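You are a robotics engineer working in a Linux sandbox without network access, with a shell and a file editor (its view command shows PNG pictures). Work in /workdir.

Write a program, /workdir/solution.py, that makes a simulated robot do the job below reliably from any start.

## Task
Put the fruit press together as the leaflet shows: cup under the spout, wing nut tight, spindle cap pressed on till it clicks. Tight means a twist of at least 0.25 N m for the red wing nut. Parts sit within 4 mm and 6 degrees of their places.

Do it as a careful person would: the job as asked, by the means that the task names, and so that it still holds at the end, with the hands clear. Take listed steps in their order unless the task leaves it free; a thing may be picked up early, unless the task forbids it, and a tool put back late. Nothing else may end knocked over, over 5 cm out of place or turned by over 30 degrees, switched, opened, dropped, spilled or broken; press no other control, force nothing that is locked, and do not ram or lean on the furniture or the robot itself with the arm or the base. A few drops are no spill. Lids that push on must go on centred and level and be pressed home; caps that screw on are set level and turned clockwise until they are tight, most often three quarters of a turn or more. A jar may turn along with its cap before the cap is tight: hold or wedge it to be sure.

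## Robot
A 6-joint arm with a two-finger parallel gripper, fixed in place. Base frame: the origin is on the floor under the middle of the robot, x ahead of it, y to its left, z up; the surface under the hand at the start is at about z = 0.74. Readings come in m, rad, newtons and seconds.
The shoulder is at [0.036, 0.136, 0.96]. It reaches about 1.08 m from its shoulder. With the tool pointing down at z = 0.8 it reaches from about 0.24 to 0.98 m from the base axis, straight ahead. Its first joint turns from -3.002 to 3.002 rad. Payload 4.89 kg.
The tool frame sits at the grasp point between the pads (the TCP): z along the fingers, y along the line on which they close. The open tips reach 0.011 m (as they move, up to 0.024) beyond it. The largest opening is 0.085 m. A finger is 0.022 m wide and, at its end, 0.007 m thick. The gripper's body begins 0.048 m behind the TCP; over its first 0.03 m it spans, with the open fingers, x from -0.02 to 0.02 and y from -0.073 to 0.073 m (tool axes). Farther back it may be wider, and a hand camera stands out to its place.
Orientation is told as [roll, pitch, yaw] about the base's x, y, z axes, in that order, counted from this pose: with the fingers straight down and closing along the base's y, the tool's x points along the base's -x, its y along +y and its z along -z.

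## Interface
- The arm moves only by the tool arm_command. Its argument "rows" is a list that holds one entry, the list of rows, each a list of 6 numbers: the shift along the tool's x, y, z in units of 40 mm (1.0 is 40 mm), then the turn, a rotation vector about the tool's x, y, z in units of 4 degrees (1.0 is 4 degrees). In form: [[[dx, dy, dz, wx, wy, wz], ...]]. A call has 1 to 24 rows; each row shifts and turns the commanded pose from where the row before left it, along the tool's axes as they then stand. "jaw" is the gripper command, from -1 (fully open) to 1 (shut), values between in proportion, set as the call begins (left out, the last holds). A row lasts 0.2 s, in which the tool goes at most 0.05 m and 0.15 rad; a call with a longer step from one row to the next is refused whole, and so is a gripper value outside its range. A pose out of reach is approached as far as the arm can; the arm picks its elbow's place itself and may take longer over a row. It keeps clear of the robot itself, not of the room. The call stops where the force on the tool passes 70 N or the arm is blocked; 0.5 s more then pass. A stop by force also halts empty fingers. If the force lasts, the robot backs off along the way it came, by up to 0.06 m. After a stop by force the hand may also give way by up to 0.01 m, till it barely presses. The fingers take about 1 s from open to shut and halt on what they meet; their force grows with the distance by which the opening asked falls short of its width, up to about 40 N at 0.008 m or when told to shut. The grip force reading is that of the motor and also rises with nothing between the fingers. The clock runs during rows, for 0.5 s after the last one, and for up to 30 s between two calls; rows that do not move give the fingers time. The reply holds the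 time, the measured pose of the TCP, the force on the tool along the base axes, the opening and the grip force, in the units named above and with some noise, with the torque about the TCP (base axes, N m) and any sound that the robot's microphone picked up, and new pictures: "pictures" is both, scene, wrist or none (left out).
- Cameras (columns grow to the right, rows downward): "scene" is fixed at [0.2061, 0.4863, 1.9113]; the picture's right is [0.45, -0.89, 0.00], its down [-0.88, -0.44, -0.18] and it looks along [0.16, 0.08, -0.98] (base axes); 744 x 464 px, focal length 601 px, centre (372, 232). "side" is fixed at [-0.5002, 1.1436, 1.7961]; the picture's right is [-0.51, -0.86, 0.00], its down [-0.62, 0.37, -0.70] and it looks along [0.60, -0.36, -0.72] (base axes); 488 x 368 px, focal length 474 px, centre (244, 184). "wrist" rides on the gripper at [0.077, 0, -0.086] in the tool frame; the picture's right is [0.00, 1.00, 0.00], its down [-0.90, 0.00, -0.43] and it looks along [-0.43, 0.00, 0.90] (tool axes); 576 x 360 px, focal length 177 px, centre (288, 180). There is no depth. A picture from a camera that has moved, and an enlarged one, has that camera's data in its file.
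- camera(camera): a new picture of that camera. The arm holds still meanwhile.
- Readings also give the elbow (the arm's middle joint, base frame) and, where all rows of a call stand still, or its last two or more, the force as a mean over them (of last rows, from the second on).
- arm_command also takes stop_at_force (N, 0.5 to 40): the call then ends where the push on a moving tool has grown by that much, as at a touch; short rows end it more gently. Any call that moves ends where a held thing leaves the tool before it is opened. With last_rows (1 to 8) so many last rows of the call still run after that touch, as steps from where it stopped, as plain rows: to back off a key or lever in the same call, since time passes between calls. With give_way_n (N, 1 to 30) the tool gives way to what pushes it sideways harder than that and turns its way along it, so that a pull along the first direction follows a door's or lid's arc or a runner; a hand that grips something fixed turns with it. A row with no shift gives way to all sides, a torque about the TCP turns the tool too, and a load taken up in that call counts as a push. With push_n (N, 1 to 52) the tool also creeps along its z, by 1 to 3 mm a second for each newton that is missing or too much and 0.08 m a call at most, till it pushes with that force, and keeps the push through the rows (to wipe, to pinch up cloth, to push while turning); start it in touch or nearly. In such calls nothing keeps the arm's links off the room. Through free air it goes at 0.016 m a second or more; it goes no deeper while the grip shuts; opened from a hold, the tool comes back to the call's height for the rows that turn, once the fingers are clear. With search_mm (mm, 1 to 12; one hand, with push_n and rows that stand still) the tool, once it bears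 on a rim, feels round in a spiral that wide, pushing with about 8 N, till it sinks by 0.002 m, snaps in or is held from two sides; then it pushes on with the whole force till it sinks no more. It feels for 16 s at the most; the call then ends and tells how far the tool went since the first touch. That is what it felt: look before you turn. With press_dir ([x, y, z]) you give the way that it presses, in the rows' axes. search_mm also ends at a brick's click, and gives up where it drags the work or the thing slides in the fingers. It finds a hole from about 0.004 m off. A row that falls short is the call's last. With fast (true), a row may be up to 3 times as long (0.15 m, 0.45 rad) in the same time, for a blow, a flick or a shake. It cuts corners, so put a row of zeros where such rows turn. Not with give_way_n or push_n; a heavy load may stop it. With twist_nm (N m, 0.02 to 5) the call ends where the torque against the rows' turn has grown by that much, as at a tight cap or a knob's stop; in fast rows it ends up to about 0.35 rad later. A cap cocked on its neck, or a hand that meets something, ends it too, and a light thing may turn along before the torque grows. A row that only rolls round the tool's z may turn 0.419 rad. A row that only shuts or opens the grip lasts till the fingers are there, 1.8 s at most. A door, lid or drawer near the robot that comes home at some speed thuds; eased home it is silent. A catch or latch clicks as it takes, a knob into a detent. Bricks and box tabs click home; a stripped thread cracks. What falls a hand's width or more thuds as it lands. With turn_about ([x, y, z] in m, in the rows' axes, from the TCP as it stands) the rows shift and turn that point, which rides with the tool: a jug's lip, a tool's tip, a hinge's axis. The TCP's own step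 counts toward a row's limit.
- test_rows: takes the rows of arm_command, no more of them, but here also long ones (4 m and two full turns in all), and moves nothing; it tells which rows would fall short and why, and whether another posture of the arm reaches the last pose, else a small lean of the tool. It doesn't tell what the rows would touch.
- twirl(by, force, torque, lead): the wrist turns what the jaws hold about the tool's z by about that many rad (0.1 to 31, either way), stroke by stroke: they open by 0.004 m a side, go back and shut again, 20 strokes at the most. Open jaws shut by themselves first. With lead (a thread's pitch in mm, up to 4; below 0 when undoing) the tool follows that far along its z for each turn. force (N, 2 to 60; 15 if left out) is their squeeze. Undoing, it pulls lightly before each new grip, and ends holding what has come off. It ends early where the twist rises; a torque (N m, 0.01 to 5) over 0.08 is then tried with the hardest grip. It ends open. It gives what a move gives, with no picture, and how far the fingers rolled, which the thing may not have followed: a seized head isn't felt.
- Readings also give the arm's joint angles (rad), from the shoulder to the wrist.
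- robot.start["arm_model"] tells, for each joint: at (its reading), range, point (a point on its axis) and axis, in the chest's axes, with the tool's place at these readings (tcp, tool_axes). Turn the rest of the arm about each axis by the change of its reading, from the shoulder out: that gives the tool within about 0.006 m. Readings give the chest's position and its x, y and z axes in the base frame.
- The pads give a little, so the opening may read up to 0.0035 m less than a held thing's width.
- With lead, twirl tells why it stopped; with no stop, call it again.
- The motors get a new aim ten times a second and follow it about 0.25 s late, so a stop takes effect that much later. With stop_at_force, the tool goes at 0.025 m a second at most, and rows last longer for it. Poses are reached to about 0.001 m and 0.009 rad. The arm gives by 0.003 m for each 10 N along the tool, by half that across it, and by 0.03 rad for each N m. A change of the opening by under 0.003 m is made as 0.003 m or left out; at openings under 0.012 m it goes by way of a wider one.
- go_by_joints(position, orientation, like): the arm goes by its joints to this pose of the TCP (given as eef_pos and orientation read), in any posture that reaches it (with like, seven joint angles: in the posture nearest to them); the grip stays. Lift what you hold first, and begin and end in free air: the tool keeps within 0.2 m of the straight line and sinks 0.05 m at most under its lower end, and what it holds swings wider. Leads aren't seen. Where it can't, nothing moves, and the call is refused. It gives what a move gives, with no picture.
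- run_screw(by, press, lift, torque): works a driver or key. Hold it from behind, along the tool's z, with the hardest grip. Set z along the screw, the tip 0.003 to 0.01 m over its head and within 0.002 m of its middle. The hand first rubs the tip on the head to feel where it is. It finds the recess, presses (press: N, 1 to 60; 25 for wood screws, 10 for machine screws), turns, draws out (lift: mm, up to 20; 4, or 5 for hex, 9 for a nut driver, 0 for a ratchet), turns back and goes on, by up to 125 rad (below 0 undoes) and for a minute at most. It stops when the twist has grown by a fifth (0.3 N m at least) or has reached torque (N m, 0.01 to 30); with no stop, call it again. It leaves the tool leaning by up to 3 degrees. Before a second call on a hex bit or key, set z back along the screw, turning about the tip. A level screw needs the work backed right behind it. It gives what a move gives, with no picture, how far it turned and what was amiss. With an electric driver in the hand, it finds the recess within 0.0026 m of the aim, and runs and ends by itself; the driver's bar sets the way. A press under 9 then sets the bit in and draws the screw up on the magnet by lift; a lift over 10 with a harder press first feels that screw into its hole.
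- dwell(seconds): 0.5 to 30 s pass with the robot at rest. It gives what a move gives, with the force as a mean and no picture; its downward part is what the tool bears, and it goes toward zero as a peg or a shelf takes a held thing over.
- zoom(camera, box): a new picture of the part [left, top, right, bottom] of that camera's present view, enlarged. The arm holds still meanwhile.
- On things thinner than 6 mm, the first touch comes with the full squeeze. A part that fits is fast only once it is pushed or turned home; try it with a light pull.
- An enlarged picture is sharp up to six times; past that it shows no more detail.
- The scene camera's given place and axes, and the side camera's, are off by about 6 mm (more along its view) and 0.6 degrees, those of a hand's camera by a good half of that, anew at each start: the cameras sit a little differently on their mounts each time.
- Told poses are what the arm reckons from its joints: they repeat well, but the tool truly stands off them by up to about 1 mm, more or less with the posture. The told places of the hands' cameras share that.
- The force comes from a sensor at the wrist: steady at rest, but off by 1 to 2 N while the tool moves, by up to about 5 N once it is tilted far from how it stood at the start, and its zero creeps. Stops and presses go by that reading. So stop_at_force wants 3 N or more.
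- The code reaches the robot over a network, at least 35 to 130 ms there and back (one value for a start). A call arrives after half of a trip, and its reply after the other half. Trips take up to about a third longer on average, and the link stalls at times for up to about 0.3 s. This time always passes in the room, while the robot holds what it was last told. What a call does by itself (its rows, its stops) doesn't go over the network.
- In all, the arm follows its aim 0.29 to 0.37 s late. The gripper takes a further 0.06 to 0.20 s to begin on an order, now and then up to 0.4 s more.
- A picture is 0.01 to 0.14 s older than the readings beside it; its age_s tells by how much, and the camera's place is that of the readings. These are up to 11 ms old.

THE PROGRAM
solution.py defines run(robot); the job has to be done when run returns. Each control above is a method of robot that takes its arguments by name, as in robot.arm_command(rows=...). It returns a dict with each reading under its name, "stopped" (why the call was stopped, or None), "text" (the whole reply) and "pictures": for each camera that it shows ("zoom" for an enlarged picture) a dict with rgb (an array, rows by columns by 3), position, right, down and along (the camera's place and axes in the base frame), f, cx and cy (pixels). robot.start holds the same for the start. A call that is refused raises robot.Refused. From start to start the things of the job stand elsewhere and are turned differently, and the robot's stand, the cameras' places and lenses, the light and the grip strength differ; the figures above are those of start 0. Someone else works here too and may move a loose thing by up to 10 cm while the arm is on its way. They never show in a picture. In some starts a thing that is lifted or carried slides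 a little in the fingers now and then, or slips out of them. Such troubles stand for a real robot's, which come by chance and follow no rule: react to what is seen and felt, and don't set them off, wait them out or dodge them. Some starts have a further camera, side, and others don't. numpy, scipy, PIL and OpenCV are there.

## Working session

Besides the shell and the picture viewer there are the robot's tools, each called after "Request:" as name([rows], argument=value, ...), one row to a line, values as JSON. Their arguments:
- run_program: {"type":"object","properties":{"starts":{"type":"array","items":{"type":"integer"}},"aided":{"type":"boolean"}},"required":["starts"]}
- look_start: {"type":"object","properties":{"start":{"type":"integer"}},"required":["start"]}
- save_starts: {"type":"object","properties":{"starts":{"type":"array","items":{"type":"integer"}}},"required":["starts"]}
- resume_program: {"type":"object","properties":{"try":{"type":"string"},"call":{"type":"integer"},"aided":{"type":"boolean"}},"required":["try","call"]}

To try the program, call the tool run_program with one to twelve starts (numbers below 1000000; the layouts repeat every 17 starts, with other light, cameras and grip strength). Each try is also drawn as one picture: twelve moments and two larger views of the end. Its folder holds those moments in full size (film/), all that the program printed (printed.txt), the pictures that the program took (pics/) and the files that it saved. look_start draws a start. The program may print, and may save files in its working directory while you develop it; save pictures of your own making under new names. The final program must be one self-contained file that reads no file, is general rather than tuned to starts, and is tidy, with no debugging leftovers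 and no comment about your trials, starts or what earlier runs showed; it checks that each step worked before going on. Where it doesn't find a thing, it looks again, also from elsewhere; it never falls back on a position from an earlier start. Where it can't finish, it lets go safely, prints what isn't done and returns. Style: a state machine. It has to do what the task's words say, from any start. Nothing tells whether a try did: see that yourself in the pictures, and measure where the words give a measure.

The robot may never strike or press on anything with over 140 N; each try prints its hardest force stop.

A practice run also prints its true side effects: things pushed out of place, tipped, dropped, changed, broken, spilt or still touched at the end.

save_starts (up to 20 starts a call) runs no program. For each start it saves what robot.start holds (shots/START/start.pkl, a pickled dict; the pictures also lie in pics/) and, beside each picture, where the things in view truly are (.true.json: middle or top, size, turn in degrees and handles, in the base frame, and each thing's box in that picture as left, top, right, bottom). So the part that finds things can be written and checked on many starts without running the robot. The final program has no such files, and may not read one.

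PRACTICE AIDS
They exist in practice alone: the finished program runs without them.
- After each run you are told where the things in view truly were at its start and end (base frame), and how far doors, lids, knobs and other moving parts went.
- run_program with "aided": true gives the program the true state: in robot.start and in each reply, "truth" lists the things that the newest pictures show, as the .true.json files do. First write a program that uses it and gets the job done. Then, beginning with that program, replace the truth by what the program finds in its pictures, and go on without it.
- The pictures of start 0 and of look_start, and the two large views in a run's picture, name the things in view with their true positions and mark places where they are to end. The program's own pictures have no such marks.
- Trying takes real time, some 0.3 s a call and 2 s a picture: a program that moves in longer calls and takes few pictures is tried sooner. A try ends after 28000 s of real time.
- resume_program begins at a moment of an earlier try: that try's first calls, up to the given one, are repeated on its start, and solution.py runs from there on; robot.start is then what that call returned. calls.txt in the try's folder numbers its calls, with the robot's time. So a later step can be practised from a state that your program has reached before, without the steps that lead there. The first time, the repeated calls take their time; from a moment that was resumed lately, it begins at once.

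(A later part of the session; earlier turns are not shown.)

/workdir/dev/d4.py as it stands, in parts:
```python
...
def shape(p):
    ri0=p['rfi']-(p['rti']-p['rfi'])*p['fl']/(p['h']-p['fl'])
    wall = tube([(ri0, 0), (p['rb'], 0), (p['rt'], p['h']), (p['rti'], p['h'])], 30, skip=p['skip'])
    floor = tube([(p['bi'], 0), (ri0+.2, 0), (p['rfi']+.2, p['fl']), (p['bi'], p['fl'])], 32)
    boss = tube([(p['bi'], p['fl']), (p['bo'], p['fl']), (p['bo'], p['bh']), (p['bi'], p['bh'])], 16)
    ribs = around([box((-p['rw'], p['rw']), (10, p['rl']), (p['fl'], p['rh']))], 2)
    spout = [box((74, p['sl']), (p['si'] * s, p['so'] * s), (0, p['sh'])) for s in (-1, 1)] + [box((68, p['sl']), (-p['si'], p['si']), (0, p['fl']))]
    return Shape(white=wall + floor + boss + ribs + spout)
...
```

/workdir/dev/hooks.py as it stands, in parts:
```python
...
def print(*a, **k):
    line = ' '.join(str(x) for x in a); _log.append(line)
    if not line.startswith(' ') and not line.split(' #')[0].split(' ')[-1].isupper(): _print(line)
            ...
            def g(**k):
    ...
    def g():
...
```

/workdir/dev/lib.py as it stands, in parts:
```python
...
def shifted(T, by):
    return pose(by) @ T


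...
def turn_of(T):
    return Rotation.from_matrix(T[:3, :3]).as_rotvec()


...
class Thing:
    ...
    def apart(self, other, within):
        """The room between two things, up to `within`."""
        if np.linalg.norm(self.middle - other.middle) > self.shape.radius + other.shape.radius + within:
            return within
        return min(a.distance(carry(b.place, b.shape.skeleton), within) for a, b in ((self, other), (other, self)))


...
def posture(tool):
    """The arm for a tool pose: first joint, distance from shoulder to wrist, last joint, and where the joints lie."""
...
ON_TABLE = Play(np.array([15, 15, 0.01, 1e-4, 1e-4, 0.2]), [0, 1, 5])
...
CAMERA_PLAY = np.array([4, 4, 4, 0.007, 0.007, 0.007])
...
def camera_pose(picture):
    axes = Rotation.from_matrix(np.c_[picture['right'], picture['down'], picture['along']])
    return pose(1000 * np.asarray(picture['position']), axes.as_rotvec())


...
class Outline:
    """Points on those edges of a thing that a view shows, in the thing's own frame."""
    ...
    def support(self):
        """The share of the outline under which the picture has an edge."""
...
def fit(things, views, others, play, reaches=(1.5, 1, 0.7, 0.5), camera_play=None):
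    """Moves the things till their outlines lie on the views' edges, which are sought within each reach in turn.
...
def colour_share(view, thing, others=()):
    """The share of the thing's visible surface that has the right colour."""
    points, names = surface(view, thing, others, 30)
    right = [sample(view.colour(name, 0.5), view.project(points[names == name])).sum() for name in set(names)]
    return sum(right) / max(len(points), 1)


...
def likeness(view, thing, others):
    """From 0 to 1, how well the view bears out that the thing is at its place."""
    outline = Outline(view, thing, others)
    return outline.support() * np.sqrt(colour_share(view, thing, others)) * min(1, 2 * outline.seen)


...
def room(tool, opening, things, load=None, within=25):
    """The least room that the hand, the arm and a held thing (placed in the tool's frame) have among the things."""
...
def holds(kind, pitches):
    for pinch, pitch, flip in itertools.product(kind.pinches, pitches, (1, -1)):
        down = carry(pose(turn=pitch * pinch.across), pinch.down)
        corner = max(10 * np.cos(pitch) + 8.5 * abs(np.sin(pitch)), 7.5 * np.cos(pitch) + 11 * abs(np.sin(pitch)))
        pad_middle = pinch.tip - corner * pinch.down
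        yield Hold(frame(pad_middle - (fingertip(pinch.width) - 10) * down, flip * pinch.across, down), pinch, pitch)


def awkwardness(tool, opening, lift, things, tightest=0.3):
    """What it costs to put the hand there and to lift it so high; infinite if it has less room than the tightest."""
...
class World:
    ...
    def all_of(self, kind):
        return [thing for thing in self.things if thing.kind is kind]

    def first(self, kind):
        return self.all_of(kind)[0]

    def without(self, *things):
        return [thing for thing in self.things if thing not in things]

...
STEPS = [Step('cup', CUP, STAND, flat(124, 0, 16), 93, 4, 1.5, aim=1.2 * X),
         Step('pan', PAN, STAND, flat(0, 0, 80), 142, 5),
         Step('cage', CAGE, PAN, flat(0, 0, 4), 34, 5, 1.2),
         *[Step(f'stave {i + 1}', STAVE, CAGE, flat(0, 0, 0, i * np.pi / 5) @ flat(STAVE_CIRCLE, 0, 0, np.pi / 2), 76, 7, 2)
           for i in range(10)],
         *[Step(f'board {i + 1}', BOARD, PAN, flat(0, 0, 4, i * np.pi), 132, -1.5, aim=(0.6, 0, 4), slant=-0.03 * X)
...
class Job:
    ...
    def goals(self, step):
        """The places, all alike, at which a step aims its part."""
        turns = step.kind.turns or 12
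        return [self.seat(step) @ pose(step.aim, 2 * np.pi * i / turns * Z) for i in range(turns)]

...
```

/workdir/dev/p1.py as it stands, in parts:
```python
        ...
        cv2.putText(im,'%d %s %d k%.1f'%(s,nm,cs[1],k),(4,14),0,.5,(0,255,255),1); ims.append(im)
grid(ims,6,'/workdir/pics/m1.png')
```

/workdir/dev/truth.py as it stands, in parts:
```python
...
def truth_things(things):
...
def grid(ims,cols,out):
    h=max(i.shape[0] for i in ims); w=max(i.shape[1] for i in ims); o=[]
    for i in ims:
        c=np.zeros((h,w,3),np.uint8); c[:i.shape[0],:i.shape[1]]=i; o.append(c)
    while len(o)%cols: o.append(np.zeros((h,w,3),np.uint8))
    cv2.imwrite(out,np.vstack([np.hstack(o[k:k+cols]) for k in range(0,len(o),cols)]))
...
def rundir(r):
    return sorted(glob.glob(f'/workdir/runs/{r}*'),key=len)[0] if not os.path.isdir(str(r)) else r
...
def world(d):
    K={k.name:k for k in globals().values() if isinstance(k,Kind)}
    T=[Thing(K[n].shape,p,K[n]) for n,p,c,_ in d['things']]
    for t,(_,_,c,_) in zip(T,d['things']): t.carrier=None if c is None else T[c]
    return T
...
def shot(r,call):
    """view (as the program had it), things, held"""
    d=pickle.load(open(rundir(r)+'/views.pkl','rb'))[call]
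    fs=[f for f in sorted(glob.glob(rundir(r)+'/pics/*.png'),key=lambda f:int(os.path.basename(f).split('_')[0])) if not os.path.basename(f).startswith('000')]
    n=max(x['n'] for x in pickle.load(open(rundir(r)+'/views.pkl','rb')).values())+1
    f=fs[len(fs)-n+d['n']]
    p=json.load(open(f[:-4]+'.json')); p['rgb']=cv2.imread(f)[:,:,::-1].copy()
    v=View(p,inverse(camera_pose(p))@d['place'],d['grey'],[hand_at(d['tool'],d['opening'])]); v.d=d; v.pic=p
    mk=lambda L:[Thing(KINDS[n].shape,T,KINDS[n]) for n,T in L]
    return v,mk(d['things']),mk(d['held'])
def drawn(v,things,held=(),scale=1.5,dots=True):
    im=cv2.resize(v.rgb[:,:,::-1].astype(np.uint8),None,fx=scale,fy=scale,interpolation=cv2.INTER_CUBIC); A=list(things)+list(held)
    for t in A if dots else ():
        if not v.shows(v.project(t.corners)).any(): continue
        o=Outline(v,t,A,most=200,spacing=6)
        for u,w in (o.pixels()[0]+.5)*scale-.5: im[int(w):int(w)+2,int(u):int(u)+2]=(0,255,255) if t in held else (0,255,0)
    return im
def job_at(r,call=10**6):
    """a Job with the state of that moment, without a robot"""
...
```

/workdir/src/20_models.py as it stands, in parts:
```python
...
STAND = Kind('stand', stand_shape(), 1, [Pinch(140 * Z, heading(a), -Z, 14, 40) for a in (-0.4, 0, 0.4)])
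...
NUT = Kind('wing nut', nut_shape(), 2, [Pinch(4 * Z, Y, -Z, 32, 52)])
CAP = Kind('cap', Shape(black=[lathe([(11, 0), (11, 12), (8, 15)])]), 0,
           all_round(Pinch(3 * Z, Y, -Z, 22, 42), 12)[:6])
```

```bash
cd /workdir && f(){ awk -v a="$2" -v b="$3" '$0~a{p=1} p{print} p&&$0~b{exit}' runs/018_start$1/log.txt | grep -E 'STOP|short' | sed -E 's/ t[0-9.]+ stop_at_force=[0-9.]+//; s/stopped in row.*//; s/ w[0-9.]+\/[0-9]+N//; s/\| 0.0 0.0//' | paste - - | cut -c1-150; echo; }; f 45 'pan ALIGN' 'pan INSERT'; f 47 'pan ALIGN' 'pan INSERT'; f 45 'plate ALIGN' 'plate INSERT'; f 45 'nut ALIGN' 'nut INSERT';  f 43 'board 1 ALIGN' 'board 1 INSERT'; f 46 'board 2 ALIGN' 'board 2 INSERT'; f 47 'block 2 ALIGN' 'block 2 INSERT'; awk '/cap RELEASE/{p=1} p{print} p&&/cap RECOVER/{exit}' runs/018_start45/log.txt | cut -c1-200;  awk '/cap RELEASE/{p=1} p{print}' runs/018_start43/log.txt | cut -c1-200
```

```text
   #47 z137.5 F [0.7, 0.4, -3.2] M [0.21, 0.1, 0.0] 	   short 27.9 [0.0 0.0 0.0  0.0]
   #49 z124.1 F [2.2, 0.4, -3.7] M [0.3, 0.07, 0.11] 	   short 14.5 [0.9 0.0 0.0  0.0]
   #51 z123.1 F [4.1, 2.2, -4.3] M [0.33, 0.02, 0.3] 	   short 13.5 [1.8 0.0 0.0  0.0]
   #53 z122.4 F [4.5, 1.5, -4.6] M [0.39, 0.05, 0.33] 	   short 12.8 [0.0 0.0 0.0  0.0]
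   #55 z123.7 F [4.5, 1.6, -4.6] M [0.43, 0.01, 0.36] 	   short 14.1 [0.9 0.9 0.0  0.0]
   #57 z124.1 F [4.2, -0.2, -3.9] M [0.27, -0.01, 0.29] 	   short 14.5 [0.9 -0.9 0.0  0.0]
   #59 z127.3 F [4.7, 2.3, -4.6] M [0.36, 0.07, 0.34] 	   short 17.7 [0.9 0.0 0.0  1.0]
   #61 z129.0 F [6.0, 2.0, -2.3] M [0.32, 0.03, 0.4] 	   short 19.4 [0.9 0.0 0.0  -1.0]
   #63 z131.1 F [2.5, 0.3, -3.5] M [0.27, 0.01, 0.19] 	   short 21.5 [2.7 0.0 0.0  0.0]
   #65 z110.6 F [0.5, -0.3, -2.6] M [0.23, 0.07, 0.04] 	   short 1.0 [-0.9 0.0 0.0  0.0]

   #33 z188.9 F [1.8, 1.6, -3.8] M [-0.11, -0.15, -0.05] 	   short 79.1 [0.0 0.0 0.0  0.0]
   #35 z186.1 F [1.2, -0.1, -3.5] M [-0.03, -0.09, 0.0] 	   short 76.3 [0.9 0.0 0.0  0.0]
   #37 z185.3 F [5.5, 2.0, -3.7] M [-0.04, -0.13, -0.18] 	   short 75.5 [-0.9 0.0 0.0  0.0]
   #39 z183.0 F [1.6, 0.3, -3.7] M [-0.02, -0.09, -0.02] 	   short 73.2 [0.0 0.9 0.0  0.0]
   #44 z110.2 F [0.7, 0.5, -2.1] M [-0.06, -0.09, -0.03] 	   short 0.4 [0.0 -0.9 0.0  0.0]

   #209 z225.9 F [0.5, 0.3, -2.4] M [-0.01, 0.0, 0.03] 	   short 36.4 [0.0 0.0 0.0  0.0]
   #211 z228.5 F [1.5, -0.2, -1.8] M [0.04, -0.02, 0.01] 	   short 39.0 [0.9 0.0 0.0  0.0]
   #213 z231.8 F [3.7, 0.0, -3.1] M [0.0, -0.06, 0.0] 	   short 42.3 [-0.9 0.0 0.0  0.0]
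   #215 z235.1 F [3.5, 0.6, -3.7] M [-0.02, -0.06, -0.01] 	   short 45.6 [0.0 0.9 0.0  0.0]
   #217 z235.6 F [3.8, 0.9, -3.3] M [-0.02, -0.06, 0.03] 	   short 46.1 [0.0 -0.9 0.0  0.0]
   #219 z221.2 F [0.9, -0.3, -2.3] M [0.0, -0.02, 0.03] 	   short 31.7 [1.8 0.0 0.0  0.0]
   #221 z227.4 F [0.0, -0.2, -2.6] M [0.02, 0.0, 0.01] 	   short 37.9 [-1.8 0.0 0.0  0.0]
   #223 z230.1 F [0.9, -0.8, -2.0] M [0.05, -0.05, -0.02] 	   short 40.6 [0.0 1.8 0.0  0.0]
   #225 z226.8 F [3.3, 1.0, -3.1] M [0.06, -0.02, 0.01] 	   short 37.3 [0.0 -1.8 0.0  0.0]

   #256 z222.7 F [0.3, -2.8, -3.3] M [-0.1, 0.02, 0.04] 	   short 17.5 [0.0 0.0 0.0  0.0]
   #258 z227.3 F [2.8, -1.5, -3.0] M [-0.03, -0.07, 0.04] 	   short 22.1 [0.9 0.0 0.0  0.0]
   #260 z229.3 F [2.2, -3.9, -3.4] M [-0.1, -0.01, 0.02] 	   short 24.1 [-0.9 0.0 0.0  0.0]
   #262 z230.1 F [0.4, -0.9, -1.6] M [0.03, 0.0, 0.02] 	   short 24.9 [0.0 0.9 0.0  0.0]
   #264 z237.1 F [0.3, -1.0, -1.6] M [-0.04, -0.05, 0.01] 	   short 31.9 [0.0 -0.9 0.0  0.0]
   #266 z233.9 F [3.1, -0.3, -2.8] M [-0.12, -0.05, 0.04] 	   short 28.7 [1.8 0.0 0.0  0.0]
   #268 z236.1 F [-0.3, 0.1, -2.0] M [-0.01, -0.05, 0.02] 	   short 30.9 [-1.8 0.0 0.0  0.0]
   #270 z218.0 F [3.4, -0.8, -2.0] M [-0.04, -0.02, 0.05] 	   short 12.8 [0.0 1.8 0.0  0.0]

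   #82 z156.2 F [0.1, 0.9, -1.2] M [-0.04, 0.01, 0.0] 	   short 7.4 [0.0 0.0 0.0  0.0]
   #84 z156.4 F [0.6, 1.0, 0.4] M [-0.13, 0.09, 0.01] 	   short 7.6 [0.9 0.0 0.0  0.0]
   #86 z156.4 F [0.0, 0.7, 0.6] M [-0.05, -0.02, 0.01] 	   short 7.6 [-0.9 0.0 0.0  0.0]
   #88 z156.1 F [0.3, 0.2, 0.3] M [0.03, 0.02, 0.01] 	   short 7.3 [0.0 0.9 0.0  0.0]
   #90 z156.1 F [0.0, 0.8, 0.4] M [-0.08, -0.01, -0.02] 	   short 7.3 [0.0 -0.9 0.0  0.0]
   #92 z149.4 F [-0.4, 1.6, 0.6] M [0.04, 0.12, -0.01] 	   short 0.6 [1.8 0.0 0.0  0.0]
   #94 z149.2 F [0.1, 0.3, -0.3] M [-0.02, 0.02, 0.03] 	   short 0.4 [2.7 0.0 0.0  0.0]
   #96 z149.2 F [-0.2, 0.8, 0.7] M [-0.04, 0.02, 0.0] 	   short 0.4 [0.9 0.0 0.0  0.0]
   #98 z149.5 F [-0.3, 0.4, 0.3] M [0.01, -0.04, -0.01] 	   short 0.7 [1.8 0.9 0.0  0.0]
   #100 z149.4 F [0.4, 0.6, 0.1] M [-0.07, 0.06, 0.0] 	   short 0.6 [1.8 -0.9 0.0  0.0]
   #102 z145.3 F [0.5, 0.6, 0.8] M [-0.09, 0.07, 0.0] 	   short -3.5 [3.6 0.0 0.0  0.0]

   #107 z149.1 F [-1.8, 1.4, -0.2] M [0.0, 0.1, -0.01] 	   short -0.3 [0.0 0.0 0.0  0.0]
   #109 z148.9 F [-1.5, -0.6, -0.5] M [0.03, 0.11, 0.0] 	   short -0.5 [0.9 0.0 0.0  0.0]
   #111 z149.9 F [-2.1, 0.2, -1.0] M [0.06, -0.03, 0.03] 	   short 0.5 [-0.9 0.0 0.0  0.0]
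   #113 z148.8 F [-2.1, 0.6, -0.3] M [0.04, 0.01, 0.01] 	   short -0.6 [0.0 0.9 0.0  0.0]
   #115 z149.7 F [-2.2, 0.1, 0.4] M [0.09, -0.01, 0.03] 	   short 0.3 [0.0 -0.9 0.0  0.0]
   #117 z146.2 F [-0.4, 0.9, 0.2] M [-0.13, -0.05, -0.02] 	   short -3.2 [1.8 0.0 0.0  0.0]

   #184 z175.6 F [0.8, 0.8, 0.1] M [-0.11, 0.14, 0.01] 	   short 5.8 [0.0 0.0 0.0  0.0]
   #186 z175.3 F [1.2, 1.3, -0.6] M [-0.19, 0.13, -0.02] 	   short 5.5 [1.2 0.0 0.0  0.0]
   #188 z175.4 F [0.7, 1.1, -0.7] M [-0.15, 0.06, -0.01] 	   short 5.6 [-1.2 0.0 0.0  0.0]
   #190 z175.1 F [3.7, -0.6, 0.0] M [-0.21, 0.13, -0.07] 	   short 5.3 [0.0 1.2 0.0  0.0]
   #192 z175.1 F [1.7, 1.3, -0.2] M [-0.17, 0.2, 0.0] 	   short 5.3 [0.0 -1.2 0.0  0.0]
   #194 z175.2 F [2.0, 1.4, 0.0] M [-0.21, 0.25, 0.01] 	   short 5.4 [2.4 0.0 0.0  0.0]
   #196 z175.2 F [1.7, 1.5, -0.4] M [-0.24, 0.19, 0.0] 	   short 5.4 [-2.4 0.0 0.0  0.0]
   #198 z175.2 F [3.5, -0.3, 0.3] M [-0.23, 0.06, -0.08] 	   short 5.4 [0.0 2.4 0.0  0.0]
   #200 z175.1 F [1.3, 1.2, 0.6] M [-0.17, 0.17, 0.0] 	   short 5.3 [0.0 -2.4 0.0  0.0]

cap RELEASE #396-398 cpu0.0
   #401 t992.0 jaw=1.00 z268.5 F [0.2, 0.3, -0.2] M [-0.05, 0.05, 0.02] w0.0/34N 
   #402 t995.4 stop_at_force=3.50 z241.6 F [0.3, 0.3, 1.1] M [-0.05, 0.02, 0.02] w0.0/34N stopped in row 14: touch STOP
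   #403 t997.4 push_n=15.00 z241.3 F [-0.9, -1.2, 13.8] M [-0.1, 0.07, 0.02] w0.0/32N 
   #405 t1000.5 push_n=25.00 z241.1 F [-2.0, -2.6, 24.7] M [-0.15, 0.11, 0.03] w0.0/32N 
   #407 t1003.7 push_n=35.00 z240.2 F [-3.1, -3.8, 34.2] M [-0.11, 0.12, 0.05] w0.0/32N heard: snap 
cap PRESS #398-409 cpu0.2 cap:0.67 dcap[-0.1 0.4 0.0 | 0.3 -0.1 -0.0] Tstand(-1.4 1.8 -0.0 0 t0) Tcage(-2.0 0.8 -0.1 0 t0)
cap RECOVER #409-410 cpu0.0
cap RELEASE #344-346 cpu0.0
   #349 t788.2 jaw=1.00 z268.2 F [-0.3, 1.0, 0.0] M [-0.13, -0.04, 0.01] w0.0/21N 
   #350 t791.5 stop_at_force=3.50 z242.3 F [-1.0, -0.1, 1.9] M [0.03, -0.15, 0.0] w0.0/17N stopped in row 13: touch STOP
   #351 t793.3 push_n=15.00 z241.0 F [-2.1, -1.1, 14.1] M [-0.03, -0.15, -0.01] w0.0/16N heard: snap 
   #354 t797.7 jaw=0.02 z263.3 F [-0.3, -0.1, 0.0] M [0.03, -0.05, -0.02] w41.6/0N 
cap PRESS #346-354 cpu0.2 cap:0.71 dcap[0.8 0.4 0.0 | 0.5 -0.4 0.0] Tstand(-0.3 0.0 -0.0 -0 t0) Tcage(1.1 -0.0 0.0 0 t0)
   check 0.68 [0.4 0.4 0.0 | 0.6 -0.5 0.0]
cap CHECK #354-355 cpu0.8 cap:0.70,0.70,0.70,0.70 dcap[-0.4 -0.0 0.0 | 0.2 -0.1 0.0] Tstand(-0.3 0.0 -0.0 -0 t0) Tcage(1.1 -0.0 0.0 0 t0)
cap CHOOSE #355-355 cpu0.0 pitch -0 tip [0. 0. 3.] roll -0.4/-0.5
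The press is put together.
cap FINISH #355-357 cpu0.0
```

```bash
cd /workdir && for s in 40 41; do echo == $s; grep -E 'ALIGN' runs/018_start$s/log.txt | sed -E 's/ cpu[0-9.]+//; s/ T.*//' | cut -c1-160; grep -B3 -E 'board 1 CARRY' runs/018_start$s/log.txt | grep -v '^--' | sed -E 's/ T.*//' | cut -c1-220; done; echo; grep -B3 -E '(board 1|cup) CARRY' runs/017_start9/log.txt | grep -v '^--' | sed -E 's/ T.*//' | cut -c1-220;  grep -E 'ALIGN' runs/017_start9/log.txt | sed -E 's/ ALIGN.*slide/ /; s/ T.*//; s/\|.*//' | tr '\n' ' '; echo; for r in runs/018* runs/017*; do echo $r $(grep -E 'ALIGN' $r/log.txt | sed -E 's/ ALIGN.*slide\[/ /; s/ \|.*//' | awk '{z=$NF; x=$(NF-2); if (z>2.8||z<-2.8||x>2.5||x<-2.5) print $1,x,z";"}'); done
```

```text
== 40
pan ALIGN #30-32 slide[0.2 0.1 -0.8 | 0.2 0.3 0.0]
cage ALIGN #54-56 pan:0.63 slide[0.0 0.3 -0.7 | 0.6 0.2 -0.2]
   #68 t168.8 jaw=0.72 z60.6 F [-0.9, -0.7, 4.5] M [0.18, -0.15, 0.03] w18.9/32N 
board 1 GRASP #65-69 cpu0.0
   #70 t172.3 z278.0 F [0.0, -0.2, -0.2] M [0.02, -0.01, 0.0] w11.2/0N stopped in row 5: the held thing left the tool; the commanded pose is now the measured one STOP
board 1 CARRY #69-70 cpu0.1
== 41
pan ALIGN #30-32 slide[-0.2 1.2 1.1 | 0.4 -0.0 0.0]
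cage ALIGN #56-58 pan:0.61 slide[0.3 1.3 0.5 | -0.0 -0.2 0.1]
board 1 ALIGN #152-154 slide[0.3 0.3 2.5 | -0.8 -0.0 -0.5]
   #70 t166.8 jaw=0.72 z60.5 F [-1.7, -1.4, 4.2] M [0.15, -0.07, -0.01] w18.7/19N 
board 1 GRASP #67-71 cpu0.0
   #72 t172.0 z307.1 F [-0.5, 0.2, 0.2] M [-0.01, -0.07, -0.02] w10.3/0N heard: thud stopped in row 14: the held thing left the tool; the commanded pose is now the measured one STOP
board 1 CARRY #71-72 cpu0.1
board 1 GRASP #114-118 cpu0.0
   centre 0.00 [-0.0 0.0 0.0 | -0.0 -0.0 0.0]
   #124 t300.7 z282.5 F [-0.4, -0.2, -0.1] M [0.02, -0.04, -0.02] w10.3/0N heard: thud, thud stopped in row 8: the held thing left the tool; the commanded pose is now the measured one STOP
board 1 CARRY #118-124 cpu4.5 stand:0.56,0.56,0.33,0.32 cage:0.15 dstand[0.0 0.8 0.0 | -0.0 0.0 -0.3]
   #147 t379.4 jaw=0.72 z60.6 F [-1.1, -0.6, 5.1] M [-0.04, 0.06, -0.02] w18.7/18N 
board 1 GRASP #144-148 cpu0.0
   centre 0.50 [-0.7 0.3 0.0 | -0.0 -0.0 -0.0]
board 1 CARRY #148-152 cpu0.4 stand:0.40 cage:0.35 dstand[1.0 -0.0 -0.0 | -0.0 -0.0 -0.0] dcage[2.4 0.5 -0.0 | -0.1 0.1 0.5]
   short 100.1 [0.0 -1.8 0.0 | 0.0 0.0 0.0]
board 1 INSERT #154-172 cpu0.2
   #173 t423.9 z297.0 F [-1.0, -0.5, 0.0] M [0.05, -0.14, -0.02] w10.3/0N heard: thud stopped in row 3: the held thing left the tool; the commanded pose is now the measured one STOP
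board 1 CARRY #172-173 cpu0.0

   #23 t71.0 jaw=-0.19 z50.1 F [0.5, -0.2, 1.3] M [-0.03, 0.09, 0.01] w56.0/17N 
cup GRASP #20-24 cpu0.0
   #25 t74.0 z211.2 F [0.4, 0.5, 0.2] M [-0.05, 0.07, -0.02] w50.4/0N stopped in row 4: the held thing left the tool; the commanded pose is now the measured one STOP
cup CARRY #24-25 cpu0.1
   #35 t86.6 stop_at_force=4.00 z50.1 F [0.4, 0.3, 0.4] M [-0.03, 0.08, 0.0] w76.4/0N 
   #36 t88.7 jaw=-0.19 z50.3 F [0.3, 0.3, 0.6] M [-0.03, 0.06, 0.0] w56.3/21N 
cup GRASP #33-37 cpu0.0
cup CARRY #37-40 cpu0.2 stand:0.68 dstand[-0.2 0.4 -0.0 | -0.0 -0.0 0.0]
   #305 t575.4 jaw=0.72 z60.6 F [0.4, -1.5, 4.0] M [0.18, 0.09, 0.01] w18.8/28N 
board 1 GRASP #302-306 cpu0.0
   #307 t582.1 z306.9 F [1.2, -1.6, 0.3] M [0.24, 0.16, 0.0] w10.1/0N heard: thud stopped in row 22: the held thing left the tool; the commanded pose is now the measured one STOP
board 1 CARRY #306-307 cpu0.2
   #363 t717.5 stop_at_force=4.00 z59.7 F [0.6, -1.2, 3.5] M [0.13, 0.12, 0.02] w31.1/1N 
   #364 t719.3 jaw=0.72 z60.5 F [0.2, -1.5, 4.4] M [0.28, -0.06, 0.01] w18.8/28N 
board 1 GRASP #361-365 cpu0.0
board 1 CARRY #365-371 cpu7.5 stand:0.48,0.45,0.37,0.36 dstand[0.7 0.9 -0.0 | -0.0 -0.0 -0.5]
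cup [-0.3 0.1 0.3  pan [0.0 0.1 0.1  cage [0.2 0.0 -0.3  stave 4 [-0.1 -0.0 -0.4  stave 5 [0.4 -0.0 2.7  stave 3 [-0.0 -0.0 0.1  stave 6 [-0.2 -0.0 0.1  stave 2 [-0.1 0.0 3.2  stave 7 [-0.5 0.0 0.2  stave 1 [-0.8 -0.0 0.1  stave 8 [-0.4 -0.0 -0.2  stave 10 [-0.2 -0.0 0.2  stave 9 [0.6 -0.0 0.2  board 1 [-0.6 0.1 2.3  
runs/018_start40
runs/018_start41
runs/018_start42
runs/018_start43 block -0.8 3.2;
runs/018_start44
runs/018_start45
runs/018_start46
runs/018_start47
runs/017_start0 wing ALIGN cpu0.0;
runs/017_start1
runs/017_start6 cage -0.1 5.2;
runs/017_start9 stave -0.1 3.2;
```

```bash
cd /workdir/dev && cat > mm.py <<'E'
# usage: mm.py cols scale run:call[:n] ...   (n: no dots; call may be a range a-b)
from truth import *
cols,sc=int(sys.argv[1]),float(sys.argv[2]); ims=[]
for a in sys.argv[3:]:
    r,cs,*o=a.split(':'); C=sorted(pickle.load(open(rundir(r)+'/views.pkl','rb')))
    for cc in cs.split(','):
        lo,hi=(list(map(int,cc.split('-')))*2)[:2]
        for c in [c for c in C if lo<=c<=hi] or [min(c for c in C if c>=lo)]:
            v,T,H=shot(r,c); im=drawn(v,T,H,1.5*max(1,sc),not o); k=sc*576/im.shape[1]; im=cv2.resize(im,None,fx=k,fy=k,interpolation=cv2.INTER_AREA)
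            cv2.putText(im,'%s %d %s'%(r.split('_')[-1],c,v.d['name']),(4,14),0,.5,(0,255,255),1); ims.append(im[:int(360*sc)])
grid(ims,cols,'/workdir/pics/m1.png')
E
python3 mm.py 3 1.05 018_start40:72-78 018_start41:73-79 018_start41:175-181; grep -E 'CALIB' ../runs/018_start42/log.txt | cut -c1-200
```

```text
 CALIBRATE #5-15 cpu5.8 stand:0.46,0.45,0.45,0.40 cam[0.0 0.0 0.0 | 0.0 0.0 0.0] stand[468.6 728.8 740.0 | -0.0 0.0 -139.9] Tstand(4.9 -2.8 -0.0 -1 t0)
 CALIBRATE #15-25 cpu4.8 stand:0.48,0.44,0.44,0.39 cam[0.0 0.0 0.0 | 0.0 0.0 0.0] stand[467.5 729.4 740.0 | -0.0 0.0 -139.8] Tstand(3.8 -2.1 -0.0 -1 t0)
 CALIBRATE #25-35 cpu5.6 stand:0.44,0.43,0.42,0.41 cam[0.0 0.0 0.0 | 0.0 0.0 0.0] stand[468.6 728.9 740.0 | -0.0 0.0 -140.0] Tstand(4.9 -2.7 -0.0 -1 t0)
 CALIBRATE #35-41 cpu2.5 stand:0.42,0.39,0.38,0.38 cam[0.0 0.0 0.0 | 0.0 0.0 0.0] stand[458.0 736.5 740.0 | -0.0 0.0 -138.7] Tstand(-5.7 4.9 -0.0 0 t0)
```

View /workdir/pics/m1.png

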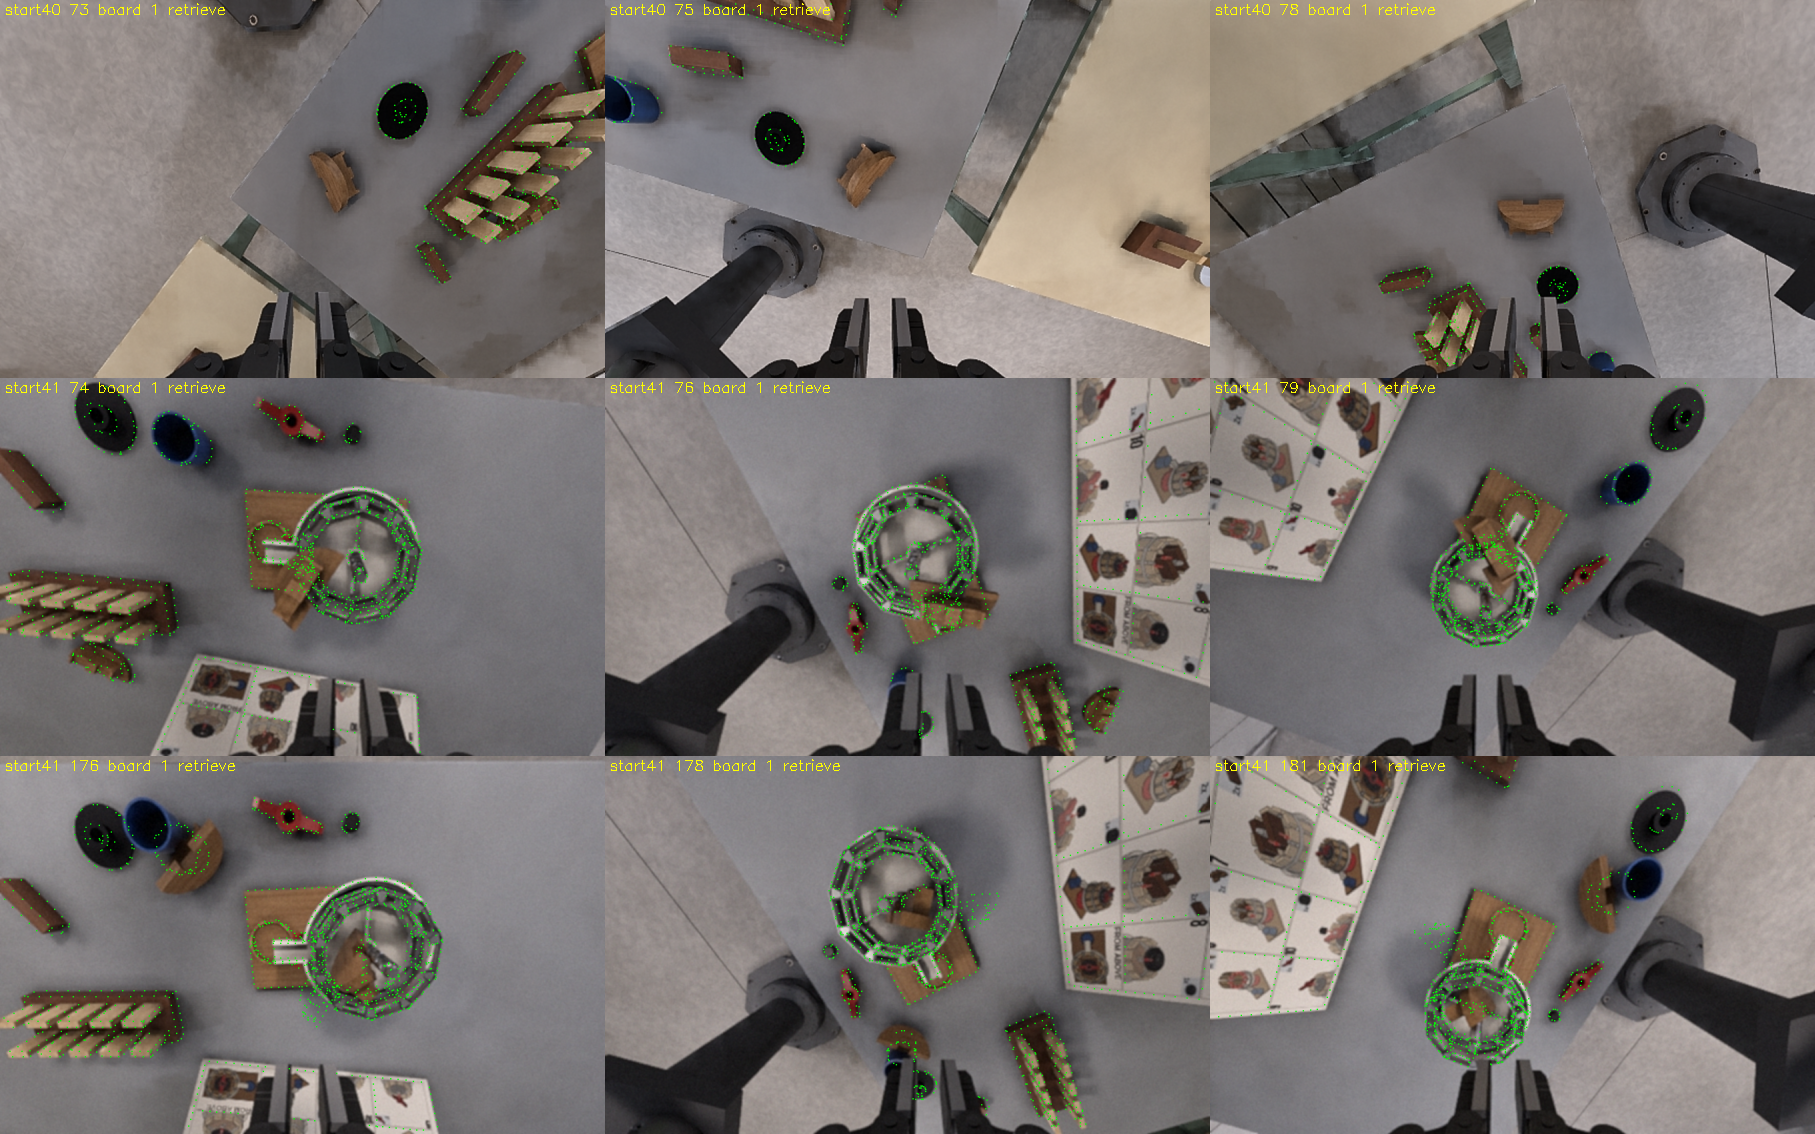

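```bash
cd /workdir/dev && python3 mm.py 3 1.05 018_start42:6-15 018_start47:176-177,179,203 018_start44:317; python3 - <<'E'
from truth import *
j=job_at('018_start44',317)
cap=j.world.all_of(CAP)[0]; print(cap.place[:3,3], [(t.kind.name,round(t.apart(cap,60),1)) for t in j.world.without(cap) if t.apart(cap,60)<60])
step=STEPS[-1]; others=j.world.without(cap)
for h in holds(CAP,{0}):
    print([round(float(x),1) for x in (awkwardness(cap.place@h.tool,42,25,others), min(awkwardness(g@h.tool,25.5,19,others,-1.2) for g in j.goals(step)))], end=' ')
print(j.world.first(NUT).place, j.world.first(NUT).carrier)
E
```

```text
[401.48 876.5  740.  ] [('leaflet', np.float64(59.8))]
[inf, 1.0] [inf, 1.0] [inf, 1.0] [inf, 1.0] [inf, 1.0] [inf, 1.0] [inf, 1.0] [inf, 1.0] [inf, 1.0] [inf, 1.0] [inf, 1.0] [inf, 1.0] [[  0.97  -0.24   0.01 379.4 ]
 [  0.24   0.97   0.   670.18]
 [ -0.01   0.     1.   921.61]
 [  0.     0.     0.     1.  ]] <lib.Thing object at 0x7f07599881a0>
```

View /workdir/pics/m1.png

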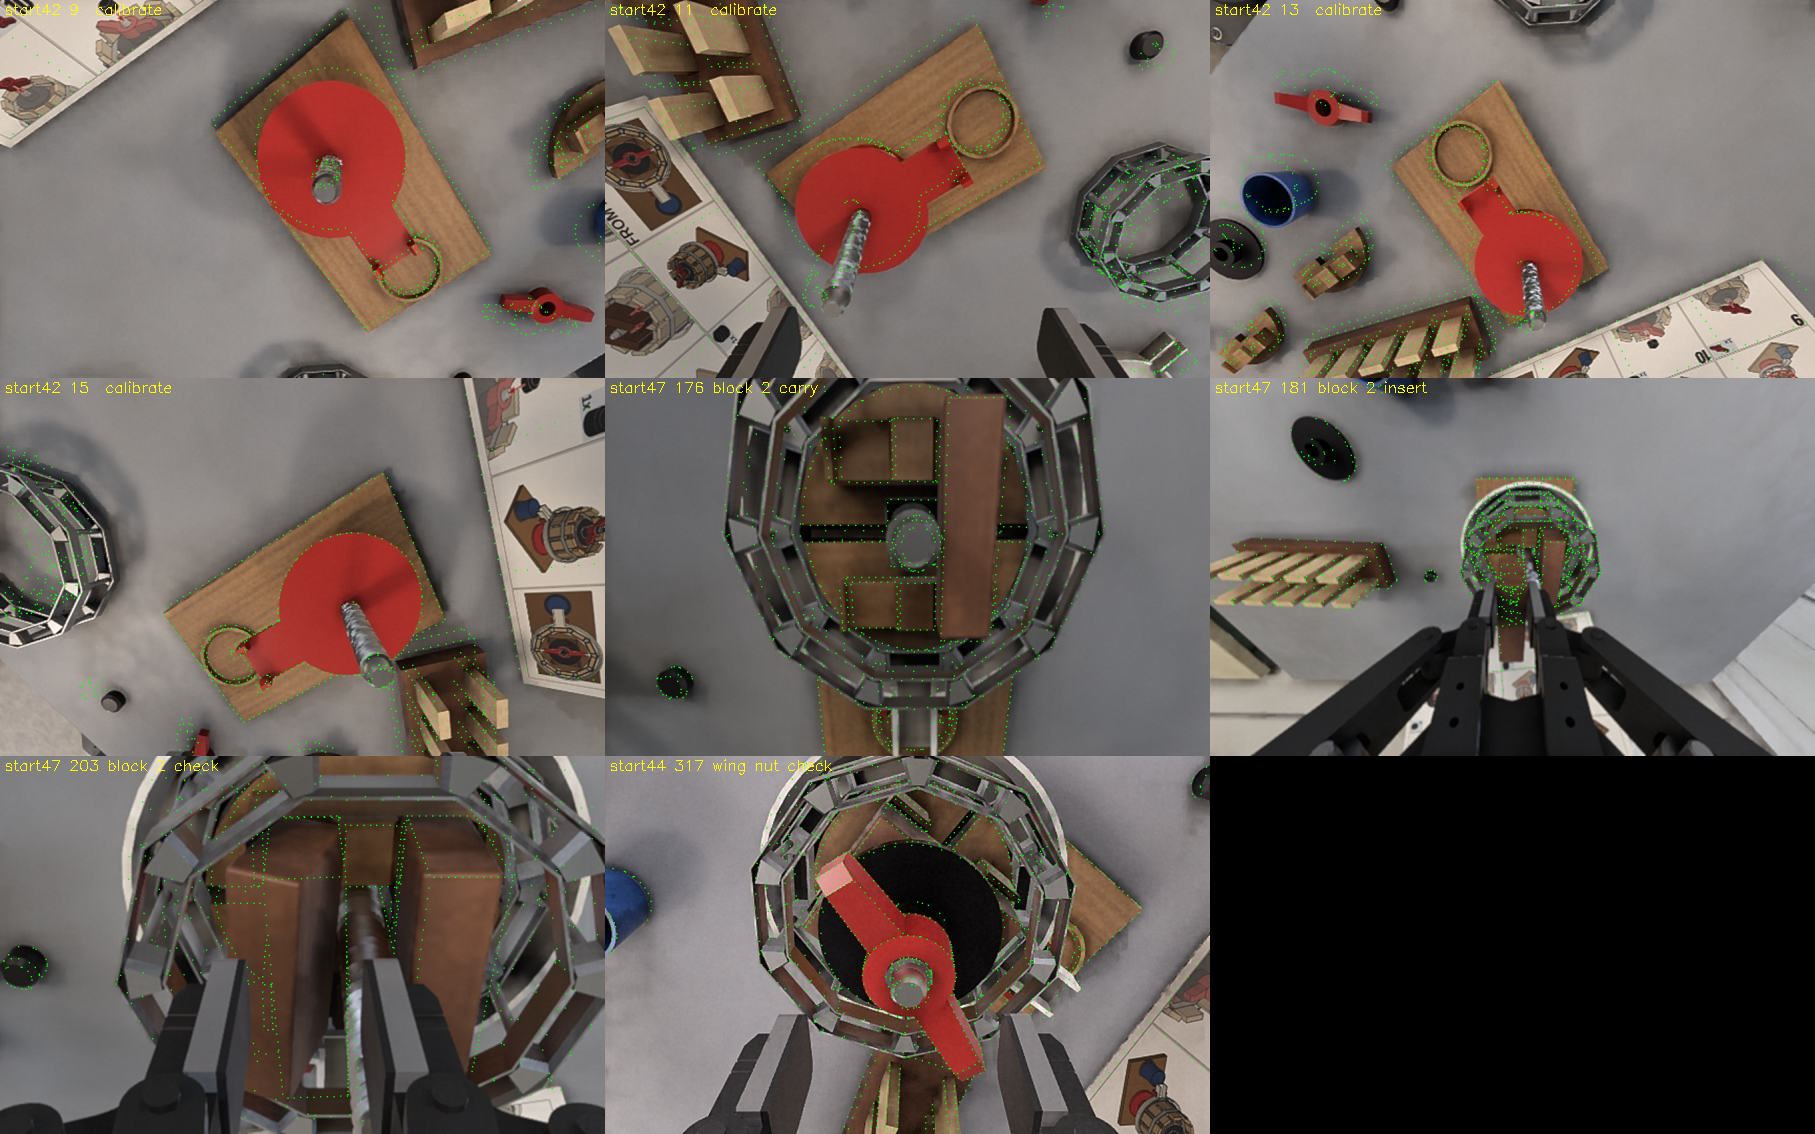

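```bash
cd /workdir/dev && cat > c3.py <<'E'
from truth import *
j=job_at('018_start44',317)
cap=j.world.all_of(CAP)[0]; others=j.world.without(cap); step=STEPS[-1]
for lean in (15,30,45):
  for h in holds(CAP,{-np.radians(lean),np.radians(lean)}):
    T=cap.place@h.tool; p=posture(T)
    if p.stretch<811: print(lean,'stretch %.0f %.0f roll %.1f'%(p.stretch,posture(shifted(T,25*Z)).stretch,p.roll),'room table %.1f'%room(T,42,[]),'all %.1f'%room(T,42,others),'goal %.1f'%min(awkwardness(g@h.tool,25.5,19,others,-1.2) for g in j.goals(step)))
for r,cs in (('018_start42',(9,11,13,15)),('018_start42',(19,21,23,25))):
    Vs=[shot(r,c) for c in cs]; T=Vs[0][1]; st=[t for t in T if t.kind is STAND][0]; views=[v for v,_,_ in Vs]
    for v in views: v.place=camera_pose(v.pic)
    fit([st],views,T,ON_TABLE,(8,6,4)); c=fit([st],views,T,ON_TABLE,(6,5,4,3,2,1.5,1,.8),CAMERA_PLAY)
    print(c[:3,3],np.degrees(turn_of(c)),st.place[:2,3],[round(likeness(v,st,T),2) for v in views],[round(Outline(v,st,T).support(),2) for v in views],[round(colour_share(v,st,T),2) for v in views])
    c2=fit([st],views,T,ON_TABLE,(6,5,4,3,2,1.5,1,.8),CAMERA_PLAY); c=c@c2
    print(c[:3,3],np.degrees(turn_of(c)),st.place[:2,3],[round(likeness(v,st,T),2) for v in views])
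print([P[:2,3] for k,P in truth_things(views[0].d['truth']) if k is STAND])
grid([drawn(v,[st],[],1.5) for v in views],2,'/workdir/pics/m1.png')
E
python3 c3.py
```

```text
15 stretch 810 811 roll 1.1 room table 4.8 all -20.7 goal 1.0
15 stretch 810 811 roll -2.0 room table 4.8 all -20.7 goal 1.0
15 stretch 782 784 roll 0.6 room table 4.8 all -32.6 goal 1.0
15 stretch 782 784 roll -2.6 room table 4.8 all -32.6 goal 1.0
15 stretch 768 769 roll 0.0 room table 4.8 all -35.9 goal 1.0
15 stretch 768 769 roll -3.1 room table 4.8 all -35.9 goal 1.0
15 stretch 772 773 roll -0.5 room table 4.8 all -33.4 goal 1.0
15 stretch 772 773 roll 2.6 room table 4.8 all -33.4 goal 1.0
15 stretch 792 793 roll -1.1 room table 4.8 all -22.1 goal 1.0
15 stretch 792 793 roll 2.1 room table 4.8 all -22.1 goal 1.0
30 stretch 794 795 roll 1.1 room table 4.6 all -36.0 goal 1.0
30 stretch 794 795 roll -2.0 room table 4.6 all -36.0 goal 1.2
30 stretch 744 743 roll 0.5 room table 4.6 all -64.0 goal 1.0
30 stretch 744 743 roll -2.6 room table 4.6 all -64.0 goal 1.2
30 stretch 717 717 roll 0.0 room table 4.6 all -62.8 goal 1.0
30 stretch 717 717 roll -3.1 room table 4.6 all -62.8 goal 1.2
30 stretch 722 721 roll -0.5 room table 4.6 all -65.9 goal 1.0
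30 stretch 722 721 roll 2.6 room table 4.6 all -65.9 goal 1.2
30 stretch 758 759 roll -1.1 room table 4.6 all -54.6 goal 1.0
30 stretch 758 759 roll 2.0 room table 4.6 all -54.6 goal 1.2
45 stretch 788 786 roll 1.1 room table 4.3 all -46.6 goal 1.0
45 stretch 788 786 roll -2.0 room table 4.3 all -46.6 goal 1.1
45 stretch 723 720 roll 0.5 room table 4.3 all -62.9 goal 1.0
45 stretch 723 720 roll -2.6 room table 4.3 all -62.9 goal 1.1
45 stretch 686 683 roll 0.0 room table 4.3 all -61.0 goal 1.0
45 stretch 686 683 roll -3.1 room table 4.3 all -61.0 goal 1.1
45 stretch 690 688 roll -0.5 room table 4.3 all -70.2 goal 1.0
45 stretch 690 688 roll 2.7 room table 4.3 all -70.2 goal 1.1
45 stretch 736 734 roll -1.1 room table 4.3 all -51.1 goal 1.0
45 stretch 736 734 roll 2.0 room table 4.3 all -51.1 goal 1.1
[ 0.02 -0.13 -3.82] [ 0.33 -0.56 -0.24] [467.31 729.77] [np.float64(0.2), np.float64(0.23), np.float64(0.25), np.float64(0.4)] [np.float64(0.23), np.float64(0.25), np.float64(0.26), np.float64(0.44)] [np.float32(0.78), np.float32(0.86), np.float32(0.88), np.float32(0.8)]
[-3.3  -2.42 -8.25] [ 0.15 -0.49 -0.13] [464.42 732.09] [np.float64(0.6), np.float64(0.54), np.float64(0.63), np.float64(0.53)]
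[-0.66 -1.11 -4.59] [ 0.23 -0.57 -0.24] [465.93 730.62] [np.float64(0.31), np.float64(0.26), np.float64(0.31), np.float64(0.43)] [np.float64(0.33), np.float64(0.27), np.float64(0.33), np.float64(0.48)] [np.float32(0.84), np.float32(0.92), np.float32(0.9), np.float32(0.81)]
[-3.41 -2.39 -8.21] [ 0.13 -0.47 -0.13] [464.29 732.  ] [np.float64(0.61), np.float64(0.55), np.float64(0.64), np.float64(0.54)]
[array([463.7 , 731.55])]
```

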